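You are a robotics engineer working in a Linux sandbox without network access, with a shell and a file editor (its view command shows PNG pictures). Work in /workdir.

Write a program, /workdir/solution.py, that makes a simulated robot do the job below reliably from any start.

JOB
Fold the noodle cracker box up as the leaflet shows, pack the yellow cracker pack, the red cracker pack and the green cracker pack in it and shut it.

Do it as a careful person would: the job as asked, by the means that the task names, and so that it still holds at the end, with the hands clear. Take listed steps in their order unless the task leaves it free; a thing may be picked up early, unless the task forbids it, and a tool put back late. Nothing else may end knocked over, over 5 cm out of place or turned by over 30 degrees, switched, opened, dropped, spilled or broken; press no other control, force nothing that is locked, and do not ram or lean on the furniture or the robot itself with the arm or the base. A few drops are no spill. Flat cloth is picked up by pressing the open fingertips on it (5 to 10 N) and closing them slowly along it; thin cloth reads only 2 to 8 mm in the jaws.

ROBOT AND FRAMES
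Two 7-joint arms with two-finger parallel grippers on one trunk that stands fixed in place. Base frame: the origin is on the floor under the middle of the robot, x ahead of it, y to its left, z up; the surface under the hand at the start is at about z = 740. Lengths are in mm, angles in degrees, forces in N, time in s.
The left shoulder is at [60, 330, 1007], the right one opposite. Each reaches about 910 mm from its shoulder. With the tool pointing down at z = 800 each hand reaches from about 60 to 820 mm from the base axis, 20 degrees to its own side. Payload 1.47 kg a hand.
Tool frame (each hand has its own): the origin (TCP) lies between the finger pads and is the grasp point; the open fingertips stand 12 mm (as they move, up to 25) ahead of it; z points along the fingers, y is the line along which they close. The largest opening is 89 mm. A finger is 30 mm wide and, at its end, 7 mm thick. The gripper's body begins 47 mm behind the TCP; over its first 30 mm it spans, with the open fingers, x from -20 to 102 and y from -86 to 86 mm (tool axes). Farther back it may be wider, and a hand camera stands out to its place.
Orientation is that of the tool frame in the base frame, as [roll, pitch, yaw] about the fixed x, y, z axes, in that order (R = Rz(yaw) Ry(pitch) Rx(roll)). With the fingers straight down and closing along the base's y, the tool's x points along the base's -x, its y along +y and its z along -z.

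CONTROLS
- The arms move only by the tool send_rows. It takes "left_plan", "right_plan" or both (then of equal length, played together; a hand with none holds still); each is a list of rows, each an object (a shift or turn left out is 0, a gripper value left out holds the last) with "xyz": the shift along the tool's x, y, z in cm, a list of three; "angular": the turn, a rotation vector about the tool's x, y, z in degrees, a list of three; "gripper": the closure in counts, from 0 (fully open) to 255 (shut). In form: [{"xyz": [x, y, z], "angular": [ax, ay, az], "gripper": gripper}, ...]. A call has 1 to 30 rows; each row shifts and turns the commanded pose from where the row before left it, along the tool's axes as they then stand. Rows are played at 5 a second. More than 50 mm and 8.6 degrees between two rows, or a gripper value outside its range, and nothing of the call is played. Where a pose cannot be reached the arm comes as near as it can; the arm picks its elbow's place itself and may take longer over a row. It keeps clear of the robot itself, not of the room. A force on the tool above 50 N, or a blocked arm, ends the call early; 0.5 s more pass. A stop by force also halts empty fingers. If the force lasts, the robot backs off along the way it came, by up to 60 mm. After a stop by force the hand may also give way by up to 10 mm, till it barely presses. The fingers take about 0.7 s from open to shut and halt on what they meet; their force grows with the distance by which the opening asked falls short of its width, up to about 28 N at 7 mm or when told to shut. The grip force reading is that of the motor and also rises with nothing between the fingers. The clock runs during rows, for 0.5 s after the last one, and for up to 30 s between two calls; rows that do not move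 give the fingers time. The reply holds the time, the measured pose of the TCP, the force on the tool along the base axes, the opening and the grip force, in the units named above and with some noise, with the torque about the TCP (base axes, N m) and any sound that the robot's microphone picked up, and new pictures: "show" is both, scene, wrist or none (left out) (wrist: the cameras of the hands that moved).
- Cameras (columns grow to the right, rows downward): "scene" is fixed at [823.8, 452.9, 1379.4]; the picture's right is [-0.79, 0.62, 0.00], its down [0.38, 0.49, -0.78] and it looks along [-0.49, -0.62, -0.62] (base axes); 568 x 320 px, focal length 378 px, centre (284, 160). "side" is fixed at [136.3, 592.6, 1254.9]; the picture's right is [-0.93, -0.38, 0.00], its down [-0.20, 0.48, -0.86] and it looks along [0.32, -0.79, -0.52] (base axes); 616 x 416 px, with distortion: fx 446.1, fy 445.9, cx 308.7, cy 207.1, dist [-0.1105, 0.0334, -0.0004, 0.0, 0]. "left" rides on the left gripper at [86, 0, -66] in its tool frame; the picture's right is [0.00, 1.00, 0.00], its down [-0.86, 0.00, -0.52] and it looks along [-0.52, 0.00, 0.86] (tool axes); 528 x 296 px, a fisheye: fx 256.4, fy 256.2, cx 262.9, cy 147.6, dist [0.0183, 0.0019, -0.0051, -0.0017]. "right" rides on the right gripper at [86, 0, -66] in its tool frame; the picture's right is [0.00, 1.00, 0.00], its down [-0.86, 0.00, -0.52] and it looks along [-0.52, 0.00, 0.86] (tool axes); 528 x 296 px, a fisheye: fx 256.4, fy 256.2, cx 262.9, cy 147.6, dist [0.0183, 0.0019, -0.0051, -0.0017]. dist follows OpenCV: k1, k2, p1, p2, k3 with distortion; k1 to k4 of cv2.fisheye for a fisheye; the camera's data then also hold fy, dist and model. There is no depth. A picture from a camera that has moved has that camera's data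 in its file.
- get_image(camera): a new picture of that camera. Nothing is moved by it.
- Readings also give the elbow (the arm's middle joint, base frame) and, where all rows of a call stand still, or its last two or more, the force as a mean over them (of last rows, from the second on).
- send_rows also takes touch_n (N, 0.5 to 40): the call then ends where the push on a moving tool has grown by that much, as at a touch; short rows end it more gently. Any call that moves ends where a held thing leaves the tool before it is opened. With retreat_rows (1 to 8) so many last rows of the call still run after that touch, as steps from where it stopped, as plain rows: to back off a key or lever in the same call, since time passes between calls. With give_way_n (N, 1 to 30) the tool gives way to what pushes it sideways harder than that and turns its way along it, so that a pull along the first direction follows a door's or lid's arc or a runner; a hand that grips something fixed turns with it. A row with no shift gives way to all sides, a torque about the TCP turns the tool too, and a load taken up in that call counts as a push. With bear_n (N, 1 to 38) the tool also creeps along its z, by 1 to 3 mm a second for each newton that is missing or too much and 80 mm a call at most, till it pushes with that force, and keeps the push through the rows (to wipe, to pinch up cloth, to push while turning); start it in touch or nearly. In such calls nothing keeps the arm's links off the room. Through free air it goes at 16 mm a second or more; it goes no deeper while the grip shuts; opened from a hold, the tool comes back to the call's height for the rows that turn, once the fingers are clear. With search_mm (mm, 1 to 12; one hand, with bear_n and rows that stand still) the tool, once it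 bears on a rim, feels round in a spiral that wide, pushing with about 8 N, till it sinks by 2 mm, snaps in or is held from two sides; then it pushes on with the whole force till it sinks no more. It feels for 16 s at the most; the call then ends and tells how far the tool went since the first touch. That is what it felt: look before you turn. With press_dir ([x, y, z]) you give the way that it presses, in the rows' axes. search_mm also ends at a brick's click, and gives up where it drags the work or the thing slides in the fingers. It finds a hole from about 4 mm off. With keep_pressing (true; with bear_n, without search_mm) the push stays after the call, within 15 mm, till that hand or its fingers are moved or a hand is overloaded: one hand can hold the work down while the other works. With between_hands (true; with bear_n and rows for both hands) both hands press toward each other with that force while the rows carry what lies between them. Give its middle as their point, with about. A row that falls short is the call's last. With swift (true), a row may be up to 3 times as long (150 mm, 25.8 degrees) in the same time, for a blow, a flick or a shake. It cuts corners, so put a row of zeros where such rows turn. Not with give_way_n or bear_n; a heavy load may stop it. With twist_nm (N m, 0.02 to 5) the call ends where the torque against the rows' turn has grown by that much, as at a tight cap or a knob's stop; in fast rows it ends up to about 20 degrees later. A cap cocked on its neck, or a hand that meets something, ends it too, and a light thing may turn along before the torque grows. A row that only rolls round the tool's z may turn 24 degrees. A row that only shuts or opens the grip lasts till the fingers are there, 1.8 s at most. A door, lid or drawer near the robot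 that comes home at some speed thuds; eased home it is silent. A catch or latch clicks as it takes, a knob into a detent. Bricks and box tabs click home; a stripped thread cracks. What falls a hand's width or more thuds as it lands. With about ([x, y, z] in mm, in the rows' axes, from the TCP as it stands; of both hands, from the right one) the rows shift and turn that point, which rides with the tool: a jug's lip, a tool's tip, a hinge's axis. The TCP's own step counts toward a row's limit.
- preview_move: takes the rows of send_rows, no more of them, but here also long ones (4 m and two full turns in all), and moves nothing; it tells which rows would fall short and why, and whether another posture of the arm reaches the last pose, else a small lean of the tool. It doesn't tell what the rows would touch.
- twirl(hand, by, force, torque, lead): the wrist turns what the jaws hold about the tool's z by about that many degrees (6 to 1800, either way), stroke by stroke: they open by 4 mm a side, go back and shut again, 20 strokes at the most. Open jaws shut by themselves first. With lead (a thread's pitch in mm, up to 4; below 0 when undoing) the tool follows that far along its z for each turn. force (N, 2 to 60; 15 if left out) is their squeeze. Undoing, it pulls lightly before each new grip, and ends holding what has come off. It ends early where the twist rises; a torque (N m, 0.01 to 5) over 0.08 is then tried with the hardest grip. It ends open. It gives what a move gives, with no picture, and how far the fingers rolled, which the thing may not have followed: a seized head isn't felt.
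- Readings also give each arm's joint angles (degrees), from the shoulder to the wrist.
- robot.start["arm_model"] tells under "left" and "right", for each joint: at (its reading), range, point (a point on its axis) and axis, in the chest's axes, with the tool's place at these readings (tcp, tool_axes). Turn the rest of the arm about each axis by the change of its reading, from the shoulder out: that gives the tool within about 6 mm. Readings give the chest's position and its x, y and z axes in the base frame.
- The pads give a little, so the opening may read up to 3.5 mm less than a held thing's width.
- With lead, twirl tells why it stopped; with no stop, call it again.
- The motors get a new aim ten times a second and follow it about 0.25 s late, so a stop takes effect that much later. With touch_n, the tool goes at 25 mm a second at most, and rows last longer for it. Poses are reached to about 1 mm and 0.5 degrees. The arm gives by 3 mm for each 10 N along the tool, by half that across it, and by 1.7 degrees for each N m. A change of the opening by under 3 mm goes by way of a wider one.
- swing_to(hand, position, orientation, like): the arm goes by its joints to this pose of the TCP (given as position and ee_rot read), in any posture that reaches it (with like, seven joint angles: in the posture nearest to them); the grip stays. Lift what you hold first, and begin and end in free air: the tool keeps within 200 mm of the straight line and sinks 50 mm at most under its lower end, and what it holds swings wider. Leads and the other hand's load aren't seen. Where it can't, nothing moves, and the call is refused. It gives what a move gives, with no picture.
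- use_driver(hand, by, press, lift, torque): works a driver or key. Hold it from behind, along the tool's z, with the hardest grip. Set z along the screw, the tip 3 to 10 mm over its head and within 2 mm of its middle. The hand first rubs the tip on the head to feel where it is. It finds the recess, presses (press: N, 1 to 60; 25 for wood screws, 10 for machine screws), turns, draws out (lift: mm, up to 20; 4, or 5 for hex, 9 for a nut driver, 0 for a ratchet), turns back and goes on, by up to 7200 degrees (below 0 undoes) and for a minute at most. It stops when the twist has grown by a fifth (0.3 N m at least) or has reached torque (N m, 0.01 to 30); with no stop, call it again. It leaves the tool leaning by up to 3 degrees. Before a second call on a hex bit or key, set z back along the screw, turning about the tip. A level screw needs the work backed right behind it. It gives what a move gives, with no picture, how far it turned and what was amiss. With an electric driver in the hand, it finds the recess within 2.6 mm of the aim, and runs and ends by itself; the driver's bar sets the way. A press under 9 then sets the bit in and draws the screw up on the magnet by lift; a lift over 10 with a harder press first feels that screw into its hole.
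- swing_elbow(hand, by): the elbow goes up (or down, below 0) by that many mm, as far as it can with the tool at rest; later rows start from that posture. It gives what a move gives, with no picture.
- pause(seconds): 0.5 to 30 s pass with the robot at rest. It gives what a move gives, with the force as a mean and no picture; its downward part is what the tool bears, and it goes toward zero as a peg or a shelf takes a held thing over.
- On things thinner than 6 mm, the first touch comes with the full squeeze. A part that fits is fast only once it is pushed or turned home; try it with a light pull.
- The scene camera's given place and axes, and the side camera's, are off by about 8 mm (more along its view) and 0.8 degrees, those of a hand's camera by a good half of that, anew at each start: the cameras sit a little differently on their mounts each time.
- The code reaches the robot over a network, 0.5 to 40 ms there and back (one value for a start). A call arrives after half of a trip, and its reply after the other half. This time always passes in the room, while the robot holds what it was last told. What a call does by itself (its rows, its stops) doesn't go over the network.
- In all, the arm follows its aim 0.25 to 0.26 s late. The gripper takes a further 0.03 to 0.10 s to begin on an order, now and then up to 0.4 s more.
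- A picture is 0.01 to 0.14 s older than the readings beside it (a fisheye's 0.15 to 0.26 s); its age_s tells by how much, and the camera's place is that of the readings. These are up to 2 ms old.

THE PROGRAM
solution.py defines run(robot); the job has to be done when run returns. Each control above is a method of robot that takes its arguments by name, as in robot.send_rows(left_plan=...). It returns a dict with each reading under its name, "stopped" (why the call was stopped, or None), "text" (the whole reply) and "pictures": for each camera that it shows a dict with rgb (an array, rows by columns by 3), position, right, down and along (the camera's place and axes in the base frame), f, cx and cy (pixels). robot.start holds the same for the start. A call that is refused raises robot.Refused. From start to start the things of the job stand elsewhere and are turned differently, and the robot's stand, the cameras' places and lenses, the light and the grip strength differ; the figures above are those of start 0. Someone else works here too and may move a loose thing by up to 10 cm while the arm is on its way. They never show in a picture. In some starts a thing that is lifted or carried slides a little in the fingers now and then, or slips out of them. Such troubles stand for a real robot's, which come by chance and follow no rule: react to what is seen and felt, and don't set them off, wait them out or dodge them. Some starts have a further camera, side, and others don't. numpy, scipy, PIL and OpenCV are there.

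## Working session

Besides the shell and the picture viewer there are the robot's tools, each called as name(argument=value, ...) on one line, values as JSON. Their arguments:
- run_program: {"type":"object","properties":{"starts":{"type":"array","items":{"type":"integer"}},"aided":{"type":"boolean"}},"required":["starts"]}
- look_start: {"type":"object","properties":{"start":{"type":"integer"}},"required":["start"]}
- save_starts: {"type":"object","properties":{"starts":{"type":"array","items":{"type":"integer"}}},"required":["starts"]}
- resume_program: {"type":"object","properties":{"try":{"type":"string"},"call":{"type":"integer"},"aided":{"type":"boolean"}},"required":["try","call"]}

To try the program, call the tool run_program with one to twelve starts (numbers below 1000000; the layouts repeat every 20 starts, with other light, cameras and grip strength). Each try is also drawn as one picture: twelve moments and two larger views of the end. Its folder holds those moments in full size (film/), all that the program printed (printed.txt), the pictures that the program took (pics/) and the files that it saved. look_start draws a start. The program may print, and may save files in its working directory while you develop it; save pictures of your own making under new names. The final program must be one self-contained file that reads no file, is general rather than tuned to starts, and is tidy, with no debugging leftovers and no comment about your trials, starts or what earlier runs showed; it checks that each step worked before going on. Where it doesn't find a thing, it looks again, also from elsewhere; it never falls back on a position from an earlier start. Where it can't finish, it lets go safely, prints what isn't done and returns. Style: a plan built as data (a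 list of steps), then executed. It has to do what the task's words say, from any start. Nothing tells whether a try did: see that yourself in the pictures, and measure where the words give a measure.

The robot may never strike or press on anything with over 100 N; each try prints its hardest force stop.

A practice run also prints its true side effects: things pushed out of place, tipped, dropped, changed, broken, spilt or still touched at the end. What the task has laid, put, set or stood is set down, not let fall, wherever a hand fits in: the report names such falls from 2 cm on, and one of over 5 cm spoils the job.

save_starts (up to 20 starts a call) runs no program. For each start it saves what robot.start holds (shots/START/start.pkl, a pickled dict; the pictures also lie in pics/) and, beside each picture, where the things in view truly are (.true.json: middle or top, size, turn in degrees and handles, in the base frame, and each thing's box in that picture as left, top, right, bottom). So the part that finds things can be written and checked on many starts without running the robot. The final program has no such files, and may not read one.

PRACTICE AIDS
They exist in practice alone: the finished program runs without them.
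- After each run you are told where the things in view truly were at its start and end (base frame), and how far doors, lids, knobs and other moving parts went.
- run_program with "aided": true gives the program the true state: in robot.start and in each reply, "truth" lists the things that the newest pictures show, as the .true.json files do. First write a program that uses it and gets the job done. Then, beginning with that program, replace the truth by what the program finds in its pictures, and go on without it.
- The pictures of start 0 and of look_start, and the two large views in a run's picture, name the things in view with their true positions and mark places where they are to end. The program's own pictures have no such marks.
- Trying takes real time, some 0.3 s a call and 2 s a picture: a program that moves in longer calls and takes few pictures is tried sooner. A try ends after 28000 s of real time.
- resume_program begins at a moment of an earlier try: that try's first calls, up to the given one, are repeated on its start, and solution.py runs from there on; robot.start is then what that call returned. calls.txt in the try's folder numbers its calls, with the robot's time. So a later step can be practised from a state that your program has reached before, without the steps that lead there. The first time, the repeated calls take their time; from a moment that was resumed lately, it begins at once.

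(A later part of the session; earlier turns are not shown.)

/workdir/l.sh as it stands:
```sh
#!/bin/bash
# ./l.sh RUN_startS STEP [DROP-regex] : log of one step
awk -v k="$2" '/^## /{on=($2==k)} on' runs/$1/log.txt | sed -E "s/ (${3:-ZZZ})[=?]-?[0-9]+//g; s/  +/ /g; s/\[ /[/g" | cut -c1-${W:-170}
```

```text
truly, at the start (base frame, mm): noodle cracker box middle [388.0, -211.0, 741.0], turned -177.0 degrees; yellow cracker pack middle [407.0, 53.0, 750.0], turned 23.0 degrees; noodle cracker box inside top [388.0, -213.0, 743.0], turned -177.0 degrees; red cracker pack middle [385.0, 191.0, 750.0], turned -15.0 degrees; green cracker pack middle [566.0, 61.0, 750.0], turned -132.0 degrees; bamboo slat middle [405.0, 292.0, 756.0], turned 0.0 degrees; noodle cracker box left side middle [513.0, -205.0, 741.0], turned to 0.0 degrees (shut 90.0, open 0.0); noodle cracker box front wall middle [382.0, -101.0, 741.0], turned to -0.0 degrees (shut 90.0, open 0.0); noodle cracker box wall top middle [380.0, -73.0, 741.0], turned to -0.0 degrees (shut 90.0, open 0.0); noodle cracker box back wall middle [393.0, -322.0, 741.0], turned to -0.0 degrees (shut 90.0, open 0.0); noodle cracker box left front ear middle [507.0, -93.0, 741.0], turned to -0.0 degrees (shut 90.0, open 0.0); bamboo slat middle [405.0, 346.0, 756.0], turned 0.0 degrees; noodle cracker box inner wall middle [379.0, -47.0, 741.0], turned to -0.0 degrees (shut 90.0, open 0.0); noodle cracker box left back ear middle [519.0, -315.0, 741.0], turned to 0.0 degrees (shut 90.0, open 0.0); noodle cracker box right side middle [262.0, -218.0, 741.0], turned to 0.0 degrees (shut 90.0, open 0.0); dowel cap middle [550.0, 330.0, 749.0], turned 90.0 degrees
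truly, at the end (base frame, mm): noodle cracker box middle [401.0, -121.0, 741.0], turned -175.0 degrees; yellow cracker pack middle [356.0, -127.0, 753.0], turned 96.0 degrees; noodle cracker box inside top [401.0, -122.0, 743.0], turned -175.0 degrees; red cracker pack middle [460.0, -117.0, 753.0], turned -84.0 degrees; green cracker pack middle [408.0, -121.0, 753.0], turned -84.0 degrees; noodle cracker box lid flap middle [420.0, -331.0, 904.0], turned to 100.5 degrees (shut 90.0, open 0.0); noodle cracker box lid middle [417.0, -298.0, 831.0], turned to 19.5 degrees (shut 90.0, open 0.0); noodle cracker box right lid wing middle [307.0, -298.0, 842.0], turned to 49.6 degrees (shut 90.0, open 0.0); noodle cracker box left lid wing middle [524.0, -279.0, 843.0], turned to 52.0 degrees (shut 90.0, open 0.0); noodle cracker box wall top middle [394.0, -38.0, 790.0], turned to 75.1 degrees (shut 90.0, open 0.0); noodle cracker box inner wall middle [394.0, -41.0, 768.0], turned to 103.8 degrees (shut 90.0, open 0.0); noodle cracker box front wall middle [393.0, -34.0, 766.0], turned to 89.6 degrees (shut 90.0, open 0.0); noodle cracker box right side middle [300.0, -130.0, 766.0], turned to 90.9 degrees (shut 90.0, open 0.0); noodle cracker box left side middle [501.0, -112.0, 766.0], turned to 91.5 degrees (shut 90.0, open 0.0); noodle cracker box right front ear middle [322.0, -44.0, 765.0], turned to 89.6 degrees (shut 90.0, open 0.0); noodle cracker box right back ear middle [335.0, -210.0, 765.0], turned to 89.4 degrees (shut 90.0, open 0.0)
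truly, parts that move: noodle cracker box left side turns from 90 (shut) to 0 (open) degrees: 0 at the start, 0 to 158 on the way, 91.5 at the end; noodle cracker box front wall turns from 90 (shut) to 0 (open) degrees: -0 at the start, -0.1 to 90.7 on the way, 89.6 at the end; noodle cracker box wall top turns from 90 (shut) to 0 (open) degrees: -0 at the start, -1 to 84 on the way, 75.1 at the end; noodle cracker box back wall turns from 90 (shut) to 0 (open) degrees: -0 at the start, -1 to 47.6 on the way, 32.2 at the end; noodle cracker box left front ear turns from 90 (shut) to 0 (open) degrees: -0 at the start, -69.3 to 165.4 on the way, 89.6 at the end; noodle cracker box inner wall turns from 90 (shut) to 0 (open) degrees: -0 at the start, -0 to 139.9 on the way, 103.8 at the end; noodle cracker box left back ear turns from 90 (shut) to 0 (open) degrees: 0 at the start, -69.3 to 166.3 on the way, 87.6 at the end; noodle cracker box right side turns from 90 (shut) to 0 (open) degrees: 0 at the start, 0 to 159.2 on the way, 90.9 at the end

start 28: the program ran to its end; ended at 306 s after 235 calls; force stops 0; side effects: none; picture: runs/056_start28/film.png
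truly, at the start (base frame, mm): noodle cracker box middle [500.0, -138.0, 741.0], turned -176.0 degrees; yellow cracker pack middle [308.0, 95.0, 750.0], turned -164.0 degrees; noodle cracker box inside top [500.0, -140.0, 743.0], turned -176.0 degrees; red cracker pack middle [255.0, 237.0, 750.0], turned -78.0 degrees; green cracker pack middle [452.0, 246.0, 750.0], turned -174.0 degrees; noodle cracker box right side middle [374.0, -148.0, 741.0], turned to 0.0 degrees (shut 90.0, open 0.0); noodle cracker box front wall middle [491.0, -28.0, 741.0], turned to -0.0 degrees (shut 90.0, open 0.0); noodle cracker box right front ear middle [366.0, -36.0, 741.0], turned to -0.0 degrees (shut 90.0, open 0.0); noodle cracker box wall top middle [489.0, -1.0, 741.0], turned to -0.0 degrees (shut 90.0, open 0.0); noodle cracker box back wall middle [508.0, -249.0, 741.0], turned to -0.0 degrees (shut 90.0, open 0.0); noodle cracker box right back ear middle [383.0, -258.0, 741.0], turned to 0.0 degrees (shut 90.0, open 0.0); bamboo slat middle [355.0, 342.0, 756.0], turned 0.0 degrees; dowel cap middle [500.0, 380.0, 749.0], turned 90.0 degrees; noodle cracker box inner wall middle [487.0, 26.0, 741.0], turned to -0.0 degrees (shut 90.0, open 0.0); dowel cap middle [555.0, 380.0, 749.0], turned 90.0 degrees; bamboo slat middle [355.0, 396.0, 756.0], turned 0.0 degrees
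truly, at the end (base frame, mm): noodle cracker box middle [395.0, -161.0, 742.0], turned -173.0 degrees; yellow cracker pack middle [308.0, 95.0, 750.0], turned -164.0 degrees; noodle cracker box inside top [396.0, -163.0, 743.0], turned -173.0 degrees; red cracker pack middle [255.0, 237.0, 750.0], turned -78.0 degrees; green cracker pack middle [452.0, 246.0, 750.0], turned -174.0 degrees; noodle cracker box left front ear middle [502.0, -39.0, 763.0], turned to -35.3 degrees (shut 90.0, open 0.0); noodle cracker box left side middle [499.0, -148.0, 765.0], turned to 82.2 degrees (shut 90.0, open 0.0); noodle cracker box back wall middle [410.0, -271.0, 742.0], turned to -0.0 degrees (shut 90.0, open 0.0); noodle cracker box left back ear middle [529.0, -250.0, 763.0], turned to -36.5 degrees (shut 90.0, open 0.0); noodle cracker box right side middle [293.0, -174.0, 766.0], turned to 85.0 degrees (shut 90.0, open 0.0); noodle cracker box right back ear middle [290.0, -280.0, 764.0], turned to -37.0 degrees (shut 90.0, open 0.0); noodle cracker box front wall middle [381.0, -51.0, 742.0], turned to 0.1 degrees (shut 90.0, open 0.0); noodle cracker box lid middle [423.0, -376.0, 741.0], turned to 0.0 degrees (shut 90.0, open 0.0); noodle cracker box wall top middle [378.0, -24.0, 742.0], turned to 0.0 degrees (shut 90.0, open 0.0); noodle cracker box inner wall middle [374.0, 3.0, 742.0], turned to 0.0 degrees (shut 90.0, open 0.0); box leaflet middle [744.0, -19.0, 873.0], turned -88.0 degrees
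truly, parts that move: noodle cracker box right side turns from 90 (shut) to 0 (open) degrees: 0 at the start, -0.1 to 157.7 on the way, 85 at the end; noodle cracker box front wall turns from 90 (shut) to 0 (open) degrees: -0 at the start, -0.1 to 0.1 on the way, 0.1 at the end; noodle cracker box right front ear turns from 90 (shut) to 0 (open) degrees: -0 at the start, -68.4 to 0.3 on the way, -37 at the end; noodle cracker box wall top turns from 90 (shut) to 0 (open) degrees: -0 at the start, -0 to -0 on the way, 0 at the end; noodle cracker box back wall turns from 90 (shut) to 0 (open) degrees: -0 at the start, -0.1 to 0.2 on the way, -0 at the end; noodle cracker box right back ear turns from 90 (shut) to 0 (open) degrees: 0 at the start, -68.4 to 0.2 on the way, -37 at the end; noodle cracker box inner wall turns from 90 (shut) to 0 (open) degrees: -0 at the start, -0 to -0 on the way, 0 at the end; noodle cracker box left side turns from 90 (shut) to 0 (open) degrees: 0 at the start, -0.1 to 158.3 on the way, 82.2 at the end

start 36: the program ran to its end; ended at 327 s after 242 calls; force stops 0; side effects: none; picture: runs/056_start36/film.png
truly, at the start (base frame, mm): noodle cracker box middle [454.0, -158.0, 741.0], turned -159.0 degrees; yellow cracker pack middle [389.0, 67.0, 750.0], turned -162.0 degrees; noodle cracker box inside top [455.0, -160.0, 743.0], turned -159.0 degrees; red cracker pack middle [371.0, 185.0, 750.0], turned 14.0 degrees; green cracker pack middle [663.0, 73.0, 750.0], turned -121.0 degrees; noodle cracker box right side middle [337.0, -203.0, 741.0], turned to 0.0 degrees (shut 90.0, open 0.0); noodle cracker box back wall middle [493.0, -262.0, 741.0], turned to -0.0 degrees (shut 90.0, open 0.0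); noodle cracker box right back ear middle [376.0, -306.0, 741.0], turned to 0.0 degrees (shut 90.0, open 0.0); noodle cracker box front wall middle [415.0, -55.0, 741.0], turned to -0.0 degrees (shut 90.0, open 0.0); bamboo slat middle [405.0, 292.0, 756.0], turned 0.0 degrees; noodle cracker box right front ear middle [297.0, -97.0, 741.0], turned to -0.0 degrees (shut 90.0, open 0.0); noodle cracker box wall top middle [406.0, -29.0, 741.0], turned to -0.0 degrees (shut 90.0, open 0.0); noodle cracker box left side middle [572.0, -114.0, 741.0], turned to 0.0 degrees (shut 90.0, open 0.0); noodle cracker box inner wall middle [396.0, -4.0, 741.0], turned to -0.0 degrees (shut 90.0, open 0.0); noodle cracker box left back ear middle [611.0, -217.0, 741.0], turned to 0.0 degrees (shut 90.0, open 0.0); bamboo slat middle [405.0, 346.0, 756.0], turned 0.0 degrees
truly, at the end (base frame, mm): noodle cracker box middle [394.0, -195.0, 741.0], turned -174.0 degrees; yellow cracker pack middle [389.0, 67.0, 750.0], turned -162.0 degrees; noodle cracker box inside top [395.0, -196.0, 743.0], turned -174.0 degrees; red cracker pack middle [371.0, 185.0, 750.0], turned 14.0 degrees; green cracker pack middle [663.0, 73.0, 750.0], turned -121.0 degrees; noodle cracker box left front ear middle [499.0, -72.0, 763.0], turned to -21.3 degrees (shut 90.0, open 0.0); noodle cracker box left side middle [500.0, -183.0, 765.0], turned to 78.8 degrees (shut 90.0, open 0.0); noodle cracker box back wall middle [406.0, -305.0, 742.0], turned to 0.0 degrees (shut 90.0, open 0.0); noodle cracker box left back ear middle [521.0, -290.0, 763.0], turned to -22.4 degrees (shut 90.0, open 0.0); noodle cracker box right side middle [290.0, -206.0, 765.0], turned to 82.6 degrees (shut 90.0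, open 0.0); noodle cracker box right back ear middle [285.0, -311.0, 763.0], turned to -38.4 degrees (shut 90.0, open 0.0); noodle cracker box front wall middle [383.0, -84.0, 742.0], turned to 0.1 degrees (shut 90.0, open 0.0); noodle cracker box wall top middle [380.0, -57.0, 742.0], turned to -0.0 degrees (shut 90.0, open 0.0); noodle cracker box lid middle [417.0, -410.0, 742.0], turned to -0.0 degrees (shut 90.0, open 0.0); noodle cracker box inner wall middle [377.0, -31.0, 742.0], turned to -0.0 degrees (shut 90.0, open 0.0); noodle cracker box left lid wing middle [533.0, -401.0, 742.0], turned to 0.0 degrees (shut 90.0, open 0.0)
truly, parts that move: noodle cracker box right side turns from 90 (shut) to 0 (open) degrees: 0 at the start, -0.1 to 158.5 on the way, 82.6 at the end; noodle cracker box back wall turns from 90 (shut) to 0 (open) degrees: -0 at the start, -0 to 0.2 on the way, 0 at the end; noodle cracker box right back ear turns from 90 (shut) to 0 (open) degrees: 0 at the start, -71 to 0 on the way, -38.4 at the end; noodle cracker box front wall turns from 90 (shut) to 0 (open) degrees: -0 at the start, -0 to 0.1 on the way, 0.1 at the end; noodle cracker box right front ear turns from 90 (shut) to 0 (open) degrees: -0 at the start, -71.1 to 0.1 on the way, -38.4 at the end; noodle cracker box wall top turns from 90 (shut) to 0 (open) degrees: -0 at the start, -0 to -0 on the way, -0 at the end; noodle cracker box left side turns from 90 (shut) to 0 (open) degrees: 0 at the start, 0 to 153 on the way, 78.8 at the end; noodle cracker box inner wall turns from 90 (shut) to 0 (open) degrees: -0 at the start, -0 to -0 on the way, -0 at the end

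start 39: the program ran to its end; ended at 314 s after 234 calls; force stops 0; side effects: none; picture: runs/056_start39/film.png
truly, at the start (base frame, mm): noodle cracker box middle [370.0, -202.0, 741.0], turned -171.0 degrees; yellow cracker pack middle [357.0, 48.0, 750.0], turned 2.0 degrees; noodle cracker box inside top [370.0, -203.0, 743.0], turned -171.0 degrees; red cracker pack middle [306.0, 154.0, 750.0], turned -17.0 degrees; green cracker pack middle [552.0, 100.0, 750.0], turned 29.0 degrees; noodle cracker box left back ear middle [511.0, -291.0, 741.0], turned to 0.0 degrees (shut 90.0, open 0.0); noodle cracker box left side middle [494.0, -182.0, 741.0], turned to 0.0 degrees (shut 90.0, open 0.0); dowel cap middle [500.0, 280.0, 749.0], turned 90.0 degrees; noodle cracker box back wall middle [387.0, -311.0, 741.0], turned to -0.0 degrees (shut 90.0, open 0.0); dowel cap middle [555.0, 280.0, 749.0], turned 90.0 degrees; bamboo slat middle [355.0, 242.0, 756.0], turned 0.0 degrees; box leaflet middle [715.0, -222.0, 873.0], turned -85.0 degrees; noodle cracker box left lid wing middle [518.0, -400.0, 741.0], turned to 0.0 degrees (shut 90.0, open 0.0); dowel cap middle [500.0, 335.0, 749.0], turned 90.0 degrees; bamboo slat middle [355.0, 296.0, 756.0], turned 0.0 degrees; noodle cracker box lid middle [404.0, -415.0, 741.0], turned to 0.0 degrees (shut 90.0, open 0.0)
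truly, at the end (base frame, mm): noodle cracker box middle [395.0, -210.0, 741.0], turned -173.0 degrees; yellow cracker pack middle [357.0, 48.0, 750.0], turned 2.0 degrees; noodle cracker box inside top [395.0, -212.0, 743.0], turned -173.0 degrees; red cracker pack middle [306.0, 154.0, 750.0], turned -17.0 degrees; green cracker pack middle [552.0, 100.0, 750.0], turned 29.0 degrees; noodle cracker box right front ear middle [261.0, -120.0, 763.0], turned to -35.6 degrees (shut 90.0, open 0.0); noodle cracker box right side middle [291.0, -224.0, 765.0], turned to 82.1 degrees (shut 90.0, open 0.0); noodle cracker box back wall middle [409.0, -320.0, 742.0], turned to 0.1 degrees (shut 90.0, open 0.0); noodle cracker box left side middle [495.0, -197.0, 766.0], turned to 91.8 degrees (shut 90.0, open 0.0); noodle cracker box left back ear middle [525.0, -299.0, 766.0], turned to -37.5 degrees (shut 90.0, open 0.0); noodle cracker box right back ear middle [289.0, -330.0, 763.0], turned to -35.7 degrees (shut 90.0, open 0.0); noodle cracker box left front ear middle [455.0, -119.0, 765.0], turned to 90.5 degrees (shut 90.0, open 0.0); noodle cracker box front wall middle [381.0, -100.0, 742.0], turned to 0.2 degrees (shut 90.0, open 0.0); noodle cracker box lid middle [423.0, -425.0, 742.0], turned to -0.2 degrees (shut 90.0, open 0.0); noodle cracker box wall top middle [377.0, -73.0, 742.0], turned to 0.0 degrees (shut 90.0, open 0.0); noodle cracker box inner wall middle [374.0, -47.0, 742.0], turned to 0.0 degrees (shut 90.0, open 0.0)
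truly, parts that move: noodle cracker box left back ear turns from 90 (shut) to 0 (open) degrees: 0 at the start, -71.3 to 0.3 on the way, -37.5 at the end; noodle cracker box left side turns from 90 (shut) to 0 (open) degrees: 0 at the start, 0 to 158.6 on the way, 91.8 at the end; noodle cracker box back wall turns from 90 (shut) to 0 (open) degrees: -0 at the start, -0 to 0.3 on the way, 0.1 at the end; noodle cracker box left lid wing turns from 90 (shut) to 0 (open) degrees: 0 at the start, 0 to 0 on the way, 0 at the end; noodle cracker box lid turns from 90 (shut) to 0 (open) degrees: 0 at the start, -0.3 to 0 on the way, -0.2 at the end; noodle cracker box left front ear turns from 90 (shut) to 0 (open) degrees: -0 at the start, -71.3 to 170.2 on the way, 90.5 at the end; noodle cracker box front wall turns from 90 (shut) to 0 (open) degrees: -0 at the start, -0 to 0.2 on the way, 0.2 at the end; noodle cracker box right back ear turns from 90 (shut) to 0 (open) degrees: 0 at the start, -68 to 0.2 on the way, -35.7 at the end
```

```bash
cd /workdir; for d in runs/056_*; do echo "== $d"; grep '^!!' $d/log.txt | cut -c1-130 | uniq -c | head -6; done; W=200 ./l.sh 056_start46 5 'NBE|FBE|NFE' | grep -v 'clear_hands\|withdraw\|hold_down' | head -12;  W=200 ./l.sh 056_start22 6 'NBE|FBE' | grep 'fold_ear' | head -8
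```

```text
== runs/056_start113
      4 !! Could not turn in the near front ear: the near front ear jams.
      1 !! Not done: turn in the near front ear; crease the inner wall; raise the front wall; fold the inner wall over the ears and lock i
== runs/056_start21
      1 !! Could not draw the packs together: a pack lies in the way of a wing.
      3 !! Could not draw the packs together: the red pack does not lie in the box.
      1 !! Not done: draw the packs together; move the box to where both hands reach the wings; shut the lid with its wings and flap insid
== runs/056_start22
      4 !! Could not turn in the near front ear: the near front ear jams.
      1 !! Not done: turn in the near front ear; crease the inner wall; raise the front wall; fold the inner wall over the ears and lock i
== runs/056_start28
      4 !! Could not turn in the far front ear: the far front ear jams.
      1 !! Not done: turn in the far front ear; turn in the near front ear; crease the inner wall; raise the front wall; fold the inner wa
== runs/056_start36
      4 !! Could not turn in the far front ear: the far front ear jams.
      1 !! Not done: turn in the far front ear; turn in the near front ear; crease the inner wall; raise the front wall; fold the inner wa
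== runs/056_start39
      4 !! Could not turn in the near front ear: the near front ear jams.
      1 !! Not done: turn in the near front ear; crease the inner wall; raise the front wall; fold the inner wall over the ears and lock i
== runs/056_start46
      4 !! Could not turn in the far front ear: the far front ear jams.
      1 !! Not done: turn in the far front ear; turn in the near front ear; crease the inner wall; raise the front wall; fold the inner wa
== runs/056_start49
      4 !! Could not turn in the far front ear: the far front ear jams.
      1 !! Not done: turn in the far front ear; turn in the near front ear; crease the inner wall; raise the front wall; fold the inner wa
== runs/056_start51
      1 !! Could not fold the inner wall over the ears and lock its tabs: the box has been moved.
      1 !! Could not pack the yellow pack: the pack does not go in.
      1 !! Could not pack the green pack: the fingers do not fit over the green pack.
      1 !! Could not shut the lid with its wings and flap inside: the wings have not gone in.
      1 !! Could not shut the lid with its wings and flap inside: something keeps the lid from shutting.
      1 !! Could not shut the lid with its wings and flap inside: a pose is out of reach.
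== runs/056_start52
      4 !! Could not turn in the near front ear: the near front ear jams.
      1 !! Not done: turn in the near front ear; crease the inner wall; raise the front wall; fold the inner wall over the ears and lock i
== runs/056_start54
      4 !! Could not turn in the near front ear: the near front ear jams.
      1 !! Not done: turn in the near front ear; crease the inner wall; raise the front wall; fold the inner wall over the ears and lock i
== runs/056_start55
      1 !! Could not turn in the far front ear: the far front ear jams.
      4 !! Could not turn in the near front ear: the near front ear jams.
      1 !! Not done: turn in the near front ear; crease the inner wall; raise the front wall; fold the inner wall over the ears and lock i
## 5 turn in the far front ear call 163 t 212 frame [394. -98.4 740. ] 6.9 box[-1. -0.5]0 NS=84 FS=84 FFE=-30
170 225 lower:1084 R[13.7 -58.6 9.5] F[-0.9 0.1 -0.2] w0 box[-2.1 -1.3]0 NS=84 FS=84 FFE=-30
173 229 keep_pressi:772 R[15.8 -57.6 5.3] F[-4.3 1.2 24.1] w0 box[-1.1 -1.5]0 NS=84 FS=84 FFE=-30
174 231 find_box:1008 L[105.5 140.3 124.6] F[-0.3 0.2 -0.5] w60 box[-1.1 -1.5]0 NS=84 FS=84 FFE=-30
 V20 l share 0.92 n167 0.3s err[-0.7 1.1]-0.1
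176 233 fold_ear:1293 L[145.8 78.7 55.3] F[1.1 0.2 -0.2] w60 box[0.7 -1.1]0 NS=84 FS=84 FFE=-30
177 234 fold_ear:1293 L[147. 76.7 56.1] F[0.4 -0.1 0.1] w60 box[0.7 -1.1]0 NS=84 FS=84 FFE=-30
178 236 fold_ear:1295 L[146.5 76.3 42. ] F[-0.3 1.1 3.3] w60 box[0.7 -1.1]0 NS=84 FS=81 FFE=-30 STOP row 3 (left hand): the force on the tool changed by as much
!! Could not turn in the far front ear: the far front ear jams.
183 242 find_box:1008 L[30. 80.3 189.9] F[0.3 0.5 0.1] w60 box[0.7 -1.1]0 NS?84 FS=82 FFE=-30
 V21 l share 0.87 n170 0.2s err[0. 1.]0.0
188 250 lower:1084 R[14.1 -59.1 11.5] F[-0.3 -0.2 0.2] w0 box[-0. -1.]-0 NS=84 FS=82 FFE=-30
173 242 fold_ear:1293 L[-143. 76. 57.5] F[-0.2 0.2 -0.2] w60 box[-0.8 -1. ]-1 NS=82 FS=91 NFE=-36 FFE=90
174 242 fold_ear:1293 L[-144.7 78. 57.9] F[-0.1 0.4 -0.3] w60 box[-0.8 -1. ]-1 NS=82 FS=91 NFE=-36 FFE=90
175 244 fold_ear:1295 L[-144. 78.3 42.9] F[-0.4 1.5 1.3] w61 box[-0.8 -1. ]-1 NS=82 FS=91 NFE=-36 FFE=90 STOP row 3 (left hand): the force on the tool changed by as much
191 266 fold_ear:1293 L[-145.6 76. 59.1] F[0.3 -0.2 0.6] w60 box[-0.1 -0.8]-1 NS=82 FS=91 NFE=-36 FFE=90
192 267 fold_ear:1293 L[-144. 77.2 56.9] F[0.2 0.5 0.5] w60 box[-0.1 -0.8]-1 NS=82 FS=91 NFE=-36 FFE=90
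193 269 fold_ear:1295 L[-142.5 76.3 42.7] F[-0.4 0.8 2.3] w60 box[-0.1 -0.8]-1 NS=82 FS=91 NFE=-36 FFE=90 STOP row 3 (left hand): the force on the tool changed by as much
209 291 fold_ear:1293 L[-145.2 76.1 55.9] F[-0.3 0.7 0.1] w60 box[-0.3 -0.7]-1 NS=83 FS=91 NFE=-36 FFE=90
210 292 fold_ear:1293 L[-144.7 77.6 58.5] F[-0.7 -0.4 -0.5] w60 box[-0.3 -0.7]-1 NS=83 FS=91 NFE=-36 FFE=90
```

```bash
cd /workdir; F='NS|FS|WT|NBE|FBE|NW|FWG|FL|BW|LID'; for k in 19 20 21; do W=170 ./l.sh 056_start21 $k "$F" | grep -v 'clear_hands\|withdraw\|find_box' | head -30; done
```

```text
## 19 make room between them call 578 t 775 frame [400.1 -120.8 740. ] 5.2 box[1. 0.7]-0
 V64 l share 0.95 n244 0.2s err[-1. -1.1]0.3 BW32 LID20(20)
583 785 look_at_pac:1457 L[9.9 34.9 128.1] F[-0.1 -0.4 0.1] w65 box[1. 1.1]-0
584 786 look_at_pac:1457 L[-1. -2.1 124.4] F[-0.1 0.2 0.5] w70 box[1. 1.1]-0
 V65 fit yellow at[-39.8 0.8 3. ] err[0.1 1.6 0. ]1.2 tilt0 share 1.00
 V65 fit red at[40. -0.3 3. ] err[0.6 -1.1 0. ]0.1 tilt0 share 1.00
586 788 spread_pack:1542 L[0.1 -3.9 31.7] F[-0.3 1.1 0. ] w0 box[1. 1.1]-0
587 789 spread_pack:1542 L[0.3 -1.5 29.7] F[-0.5 0.1 -0.8] w0 box[1. 1.1]-0
588 790 lower:1084 L[0. -1.4 16.3] F[-0.5 0.1 0.4] w0 box[1. 1.1]-0
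589 792 spread_pack:1544 L[0.3 -0.7 15.9] F[0.2 0.2 0.4] w62 box[1. 1.1]-0
590 793 look_at_pac:1457 L[-0.1 -0.8 108.4] F[0.3 -0.2 0. ] w62 box[1. 1.1]-0
591 794 look_at_pac:1457 L[1.4 -3.3 125.2] F[0.7 0.8 -0.2] w70 box[1. 1.1]-0
 V66 fit yellow at[-66.2 0.6 3. ] err[-0.6 1. 0. ]0.0 tilt0 share 0.98
 V66 fit red at[65.3 -0.7 3. ] err[0.9 0.1 0. ]0.2 tilt0 share 1.00
## 20 pack the green pack call 592 t 794 frame [400.1 -121.2 740. ] 5.3 box[1. 1.1]-0
 V67 l share 0.93 n230 0.3s err[-1.1 -0. ]0.3 BW31 LID20(20)
598 804 pick_pack:1470 L[97.1 134.3 136.3] F[0. 0.4 0.4] w62 box[1.1 0. ]-0
599 806 pick_pack:1470 L[165.2 157.6 137.5] F[-0.7 -0. -0.6] w62 box[1.1 0. ]-0
600 807 pick_pack:1470 L[182.1 164.4 138.2] F[0.1 -0.2 -0.6] w62 box[1.1 0. ]-0
 V68 fit green at[181.2 165.5 0. ] err[0.3 -1. 0. ]0.4 tilt0 share 0.98
602 808 pick_pack:1470 L[181.1 165.6 53.9] F[0.5 0.1 0.5] w62 box[1.1 0. ]-0
 V69 fit green at[181.4 165.6 0. ] err[0.1 -0.8 0. ]0.2 tilt0 share 0.92
604 809 pick_pack:1479 L[181. 165. 30.9] F[0.7 -1.5 -0.9] w62 box[1.1 0. ]-0
605 810 pick_pack:1479 L[181.6 165.8 30.9] F[-0.3 -0.8 0.3] w62 box[1.1 0. ]-0
606 811 lower:1084 L[182.1 167.4 12.7] F[-0.9 0.8 -1.4] w62 box[1.1 0. ]-0
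607 812 pick_pack:1481 L[182.5 166.7 13.9] F[0. -0.1 0.1] w55 box[1.1 0. ]-0
608 813 pick_pack:1482 L[182.4 166.7 10.3] F[-0.3 -0.6 0.2] w55 box[1.1 0. ]-0
609 814 pick_pack:1483 L[182.2 166.7 12.3] F[0.2 0.1 -0.2] w52 box[1.1 0. ]-0
610 818 carry_pack:1506 L[0.6 -3. 67.4] F[0.8 -0.2 0.6] w52 box[1.1 0. ]-0
 V70 fit green at[-0.5 -4.5 56. ] err[0.5 -1.2 -1. ]0.5 tilt0 share 0.98
612 819 carry_pack:1514 L[1. 1. 68.] F[-0.1 0.4 -0.6] w52 box[1.1 0. ]-0
613 821 set_down:1493 L[-1. 0.6 22.2] F[0.8 -0.1 0.8] w52 box[1.1 0. ]-0
614 822 set_down:1495 L[-0. 1.5 15.3] F[-0.1 -0.3 1.1] w52 box[1.1 0. ]-0
615 824 set_down:1496 L[0.4 1.7 15.1] F[0.2 1.1 2.7] w57 box[1.1 0. ]-0
616 825 set_down:1497 L[-0.4 2. 70.5] F[0.1 0.4 -0.5] w57 box[1.1 0. ]-0
617 825 look_at_pac:1457 L[-0.1 1. 110. ] F[-0.2 -0.4 0. ] w57 box[1.1 0. ]-0
618 826 look_at_pac:1457 L[0.4 -1.6 126.2] F[-0.9 0.8 -0.4] w70 box[1.1 0. ]-0
 V71 fit green at[-0.8 -0.6 3. ] err[0.7 -0.8 0. ]0.6 tilt0 share 1.00
## 21 draw the packs together call 619 t 826 frame [399.9 -120.1 740. ] 5.3 box[1.1 0. ]-0
 V72 l share 0.97 n253 0.2s err[-1.2 -1.1]0.4 BW32 LID20(20)
624 835 look_at_pac:1457 L[8.8 26. 127.1] F[0.1 -0.6 -0.2] w68 box[1.2 1.1]-0
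625 836 look_at_pac:1457 L[0.9 -3.2 124.5] F[-0.3 0.8 -0.2] w68 box[1.2 1.1]-0
 V73 fit yellow at[-66.8 0.4 3. ] err[-0.9 1.7 0. ]-0.2 tilt0 share 1.00
 V73 fit red at[67.7 -0.2 3. ] err[-0.1 -1.7 0. ]0.0 tilt0 share 1.00
627 837 gather_pack:1553 L[-0.5 -2.4 60.5] F[-0.1 0.4 -0.1] w88 box[1.2 1.1]-0
628 838 gather_pack:1553 L[0.9 -2.7 60.4] F[-0. -1.3 0.1] w88 box[1.2 1.1]-0
629 840 lower:1084 L[0.6 -2.7 26.2] F[-0.6 -1.1 0. ] w88 box[1.2 1.1]-0
630 846 close_press:779 L[-0.3 -3.9 22.8] F[-0.6 1.8 8.9] w61 box[1.1 0.1]-0
631 847 look_at_pac:1457 L[-0.1 -2.7 106.4] F[0.1 -0. -0.7] w60 box[1.1 0.1]-0
632 848 look_at_pac:1457 L[-1.4 -2.4 124.3] F[0.4 -0.4 0. ] w70 box[1.1 0.1]-0
 V74 fit yellow at[-53.6 -1.2 3. ] err[-0.2 1.4 0. ]-0.8 tilt0 share 0.91
 V74 fit red at[67. -0.8 3. ] err[0.6 -0.3 0. ]0.4 tilt0 share 0.97
!! Could not draw the packs together: a pack lies in the way of a wing.
 V75 l share 0.93 n233 1.5s err[-0.6 -0.5]0.3 BW32 LID*20(20)
 V76 l share 0.95 n257 0.3s err[-1.7 0.3]0.3 BW31 LID20(20)
642 861 look_at_pac:1457 L[7.1 25.1 126.3] F[0.6 0. 0. ] w68 box[1.7 -0.3]-0
643 863 look_at_pac:1457 L[-0.7 -2.5 122.9] F[-0.7 -0.4 0.6] w68 box[1.7 -0.3]-0
 V77 fit yellow at[-53.6 -2. 3. ] err[-0.6 2. 0. ]-0.2 tilt0 share 0.92
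 V77 fit red at[67. -1.4 3. ] err[0.9 -1. 0. ]0.3 tilt0 share 0.97
645 864 gather_pack:1553 L[7.4 -2.6 60.9] F[-0.1 -0.9 -0.6] w88 box[1.7 -0.3]-0
646 865 gather_pack:1553 L[6.1 -2.6 60.9] F[1.2 -0. 0.4] w88 box[1.7 -0.3]-0
647 866 lower:1084 L[5.9 -2.4 25.2] F[-0.9 0.4 -0.3] w88 box[1.7 -0.3]-0
648 872 close_press:779 L[6.1 -4.6 23.1] F[-1. 1.5 8.7] w60 box[1.7 -0.3]-0
649 873 look_at_pac:1457 L[7.9 -3.1 104.7] F[-0.1 0.5 0.8] w60 box[1.7 -0.3]-0
650 874 look_at_pac:1457 L[-1. -1.7 124.4] F[0.4 -0.4 -0.1] w70 box[1.7 -0.3]-0
 V78 fit yellow at[-44.8 -2.3 3. ] err[-0.2 1.1 0. ]0.3 tilt0 share 0.94
 V78 find red none
!! Could not draw the packs together: the red pack does not lie in the box.
```

```bash
cd /workdir; F='NS|FS|WT|NBE|FBE|NW|FWG|FL|BW|LID'; grep '^!!\|^##' runs/056_start51/log.txt | cut -c1-110;  W=170 ./l.sh 056_start51 17 "$F" | grep -v 'clear_hands\|withdraw\|find_box' | head -40
```

```text
## 0 find the blank and the packs call 0 t 0 frame [  0.   0. 740.] 0.0 box[ 437. -174.]-10 
## 1 slide the blank to where both hands reach it call 11 t 11 frame [ 438.9 -172.9  740. ] -10.0 box[-1.7 -1.
## 2 calibrate the hand cameras call 42 t 52 frame [ 390.9 -179.6  740. ] 4.7 box[-1.8  0.8]0 
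## 3 fold up the near side call 70 t 87 frame [ 389.4 -178.3  740. ] 4.5 box[-0.4 -0.7]1 
## 4 fold up the far side call 132 t 162 frame [ 397.9 -183.7  740. ] 6.5 box[0.3 1.7]1 NS=87 NFE=-37 NBE=-37
## 5 turn in the far front ear call 183 t 230 frame [ 397.4 -181.5  740. ] 8.1 box[-1.2  1.7]-0 NS=87 FS=87 NF
## 6 turn in the near front ear call 204 t 266 frame [ 397.4 -180.4  740. ] 8.1 box[-0.3  0.5]-0 NS=87 FS=88 N
## 7 crease the inner wall call 215 t 287 frame [ 397.4 -181.6  740. ] 8.0 box[0.8 1.5]-0 NS=88 FS=88 NFE=90 F
## 8 raise the front wall call 251 t 327 frame [ 399.1 -184.6  740. ] 8.7 box[1.  0.5]0 NS=88 FS=88 NFE=90 FFE
## 9 fold the inner wall over the ears and lock its tabs call 260 t 340 frame [ 401.4 -185.   740. ] 8.4 box[-
!! Could not fold the inner wall over the ears and lock its tabs: the box has been moved.
## 10 move the box to where both hands reach the lid call 396 t 537 frame [ 387.1 -181.9  740. ] 4.5 box[-0.  
## 11 turn in the near back ear call 416 t 566 frame [390.2 -76.1 740. ] 5.1 box[-0.2  0.1]-0 WT=81 NBE?-37 FB
## 12 turn in the far back ear call 435 t 597 frame [389.7 -77.3 740. ] 4.8 box[0.4 1.3]0 WT=81 NBE=88 FBE?-36
## 13 crease the far wing call 446 t 618 frame [388.4 -76.1 740. ] 4.8 box[0.6 0.1]0 WT=81 NBE=88 FBE=89
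## 14 crease the near wing call 489 t 670 frame [389.3 -78.2 740. ] 4.1 box[-0.4 -0.8]-0 WT?79 NBE=88 FBE=89 F
## 15 crease the flap call 532 t 724 frame [399.  -80.6 740. ] 4.7 box[-1.9  0.7]0 WT=79 NBE=88 FBE=89 NW=50 F
## 16 raise the back wall and the lid call 577 t 787 frame [396.6 -78.  740. ] 4.1 box[-1.6  0.1]1 WT=79 NBE=8
## 17 pack the yellow pack call 614 t 844 frame [397.4 -78.7 740. ] 3.9 box[-2.5 -0.2]0 WT=77 NBE=88 FBE?89 BW
!! Could not pack the yellow pack: the pack does not go in.
## 18 pack the red pack call 699 t 970 frame [394.2 -80.3 740. ] 5.4 box[  6.  -19.4]-0 WT=77 NBE=88 FBE=89 BW
## 19 make room between them call 742 t 1035 frame [403.3 -98.8 740. ] 5.4 box[-1.3 -0.1]-0 WT=77 NBE=88 FBE=8
## 20 pack the green pack call 756 t 1052 frame [402.4 -99.  740. ] 5.3 box[-0.4 -0. ]-0 WT=77 NBE=88 FBE=89 B
!! Could not pack the green pack: the fingers do not fit over the green pack.
## 21 draw the packs together call 806 t 1118 frame [402.7 -97.7 740. ] 5.3 box[-0.8 -1.2]-0 WT=77 NBE=88 FBE=
## 22 move the box to where both hands reach the wings call 820 t 1139 frame [402.  -98.9 740. ] 5.3 box[ 1.  
## 23 shut the lid with its wings and flap inside call 834 t 1160 frame [372.2  57.1 740. ] 4.6 box[-0.2 -0.1]
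!! Could not shut the lid with its wings and flap inside: the wings have not gone in.
!! Could not shut the lid with its wings and flap inside: something keeps the lid from shutting.
!! Could not shut the lid with its wings and flap inside: a pose is out of reach.
!! Could not shut the lid with its wings and flap inside: something keeps the lid from shutting.
!! Not done: shut the lid with its wings and flap inside; press the front wall firm; see that the box has stay
## end 1376  box[-0.7  2.4]0 WT=75 NBE?90 FBE?90 BW?90 LID=85 NW=88 FWG=88 FL=100 {'yellow': (array([-52.8,  1
## 17 pack the yellow pack call 614 t 844 frame [397.4 -78.7 740. ] 3.9 box[-2.5 -0.2]0
 V58 l share 0.96 n240 0.3s err[-0.6 0.2]0.2 BW34 LID21(20)
621 859 pick_pack:1470 L[27.2 125.3 133.5] F[0. 0.2 -0.1] w62 box[0.6 -0.2]-0
622 861 pick_pack:1470 L[21.5 140.7 133.9] F[0.5 -0.1 0.2] w62 box[0.6 -0.2]-0
623 863 pick_pack:1470 L[16.5 152.9 134. ] F[0.4 -0.2 0.6] w62 box[0.6 -0.2]-0
 V59 fit yellow at[16.1 153.3 0. ] err[-1.2 -0.2 0. ]-0.4 tilt0 share 1.00
625 864 pick_pack:1470 L[17.6 156.5 54.7] F[-0.4 -0.1 -0.6] w62 box[0.6 -0.2]-0
 V60 find yellow none
627 866 search_pack:1037 L[17.6 155.4 249.6] F[-0.3 0.2 -1.3] w62 box[0.6 -0.2]-0
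628 868 search_pack:1037 L[-72.4 292.1 310.2] F[0.1 0.1 1. ] w0 box[0.6 -0.2]-0
 V61 find yellow at[15.7 153.1 0. ] err[-0.7 0.1 0. ]-0.8 tilt0
631 871 pick_pack:1479 L[13.5 150. 35.8] F[0.1 0.1 -0.1] w61 box[0.6 -0.2]-0
632 872 pick_pack:1479 L[16.3 154.2 30.1] F[-1. 0.8 -0.4] w61 box[0.6 -0.2]-0
633 873 lower:1084 L[16. 154.3 9.8] F[0. 0.3 0.9] w61 box[0.6 -0.2]-0
634 874 pick_pack:1481 L[15.9 154.2 10.3] F[-0.4 -0.4 -0.2] w55 box[0.6 -0.2]-0
635 875 pick_pack:1482 L[16.9 154.9 3.8] F[0. 0.5 -1.1] w55 box[0.6 -0.2]-0
636 877 pick_pack:1483 L[16.2 154.5 4.6] F[-0.4 -0. -0. ] w52 box[0.6 -0.2]-0
637 881 carry_pack:1506 L[-39.5 -0.2 61.2] F[-0.6 -0.6 -1. ] w52 box[44.2 -142.8]11
 V62 fit yellow at[-41.3 -2.7 56. ] err[0.5 -1.6 9. ]0.1 tilt3 share 0.86
639 882 carry_pack:1514 L[-39.7 -0.7 63.7] F[-0.2 -0.3 0.3] w52 box[44.2 -142.8]11
640 884 set_down:1493 L[-41.5 -1.7 35.4] F[-0. 1.1 0.3] w52 box[44.1 -144.8]11 STOP row 2 (left hand): the force on the tool changed by as much
641 885 put_pack:1527 L[-43.8 -2.3 69.8] F[0.3 -0.4 0.1] w52 box[44.1 -144.8]11
642 888 put_pack:1528 L[18.5 154.9 70.7] F[0.2 -0. -1.3] w52 box[44.1 -144.8]11
643 888 put_pack:1528 L[16.2 153.9 69.6] F[-0.2 -0.1 0.1] w52 box[44.1 -144.8]11
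644 891 set_down:1493 L[18.7 154. 31. ] F[0.1 -0.5 0.1] w52 box[44.1 -144.8]11 STOP row 2 (left hand): the force on the tool changed by as much
!! Could not pack the yellow pack: the pack does not go in.
 V63 l share 0.85 n106 4.3s err[38.1 -0.5]-0.0 BW51(33)! LID*45(19)! BAD
 V64 l share 0.97 n240 3.2s err[0.4 0. ]0.0 BW32(33) LID*20(19)
 V65 l share 0.94 n309 1.6s err[1.4 -0.6]-0.0 BW34(33) LID*18(19)
 V66 l share 0.97 n213 0.3s err[-0.3 -0. ]-0.1 BW33 LID19(19)
659 918 pinch_front:1120 L[1.8 83.9 60.8] F[-0.1 1.1 -0.5] w30 box[0.3 0. ]0
660 919 pinch_front:1120 L[0. 82.4 63. ] F[0.1 0.2 -0.2] w30 box[0.3 0. ]0
661 921 lower:1084 L[-1.2 83.7 28.3] F[0. 0. 0.4] w30 box[0.3 0. ]0
662 922 pinch_front:1122 L[-1.2 83.6 28.1] F[0.2 0.1 0.2] w10 box[0.3 0. ]0
663 925 carry_box:1197 L[0.3 81.8 28.1] F[-0.2 0.5 0.2] w10 box[2.9 -1.6]0
 V67 l share 0.86 n194 0.3s err[-0.4 0.3]0.4 BW34 LID18
 V68 l share 0.84 n208 0.3s err[-0.7 0.8]0.4 BW34 LID18(19)
672 938 pick_pack:1470 L[26.8 123.5 136.1] F[0.3 -0.3 0.4] w62 box[0.7 -0.8]-0
673 940 pick_pack:1470 L[24.8 139.4 137.3] F[-0.4 0.1 -0.1] w62 box[0.7 -0.8]-0
674 942 pick_pack:1470 L[22.4 155.3 136.9] F[0.4 0.5 -0.2] w62 box[0.7 -0.8]-0
```

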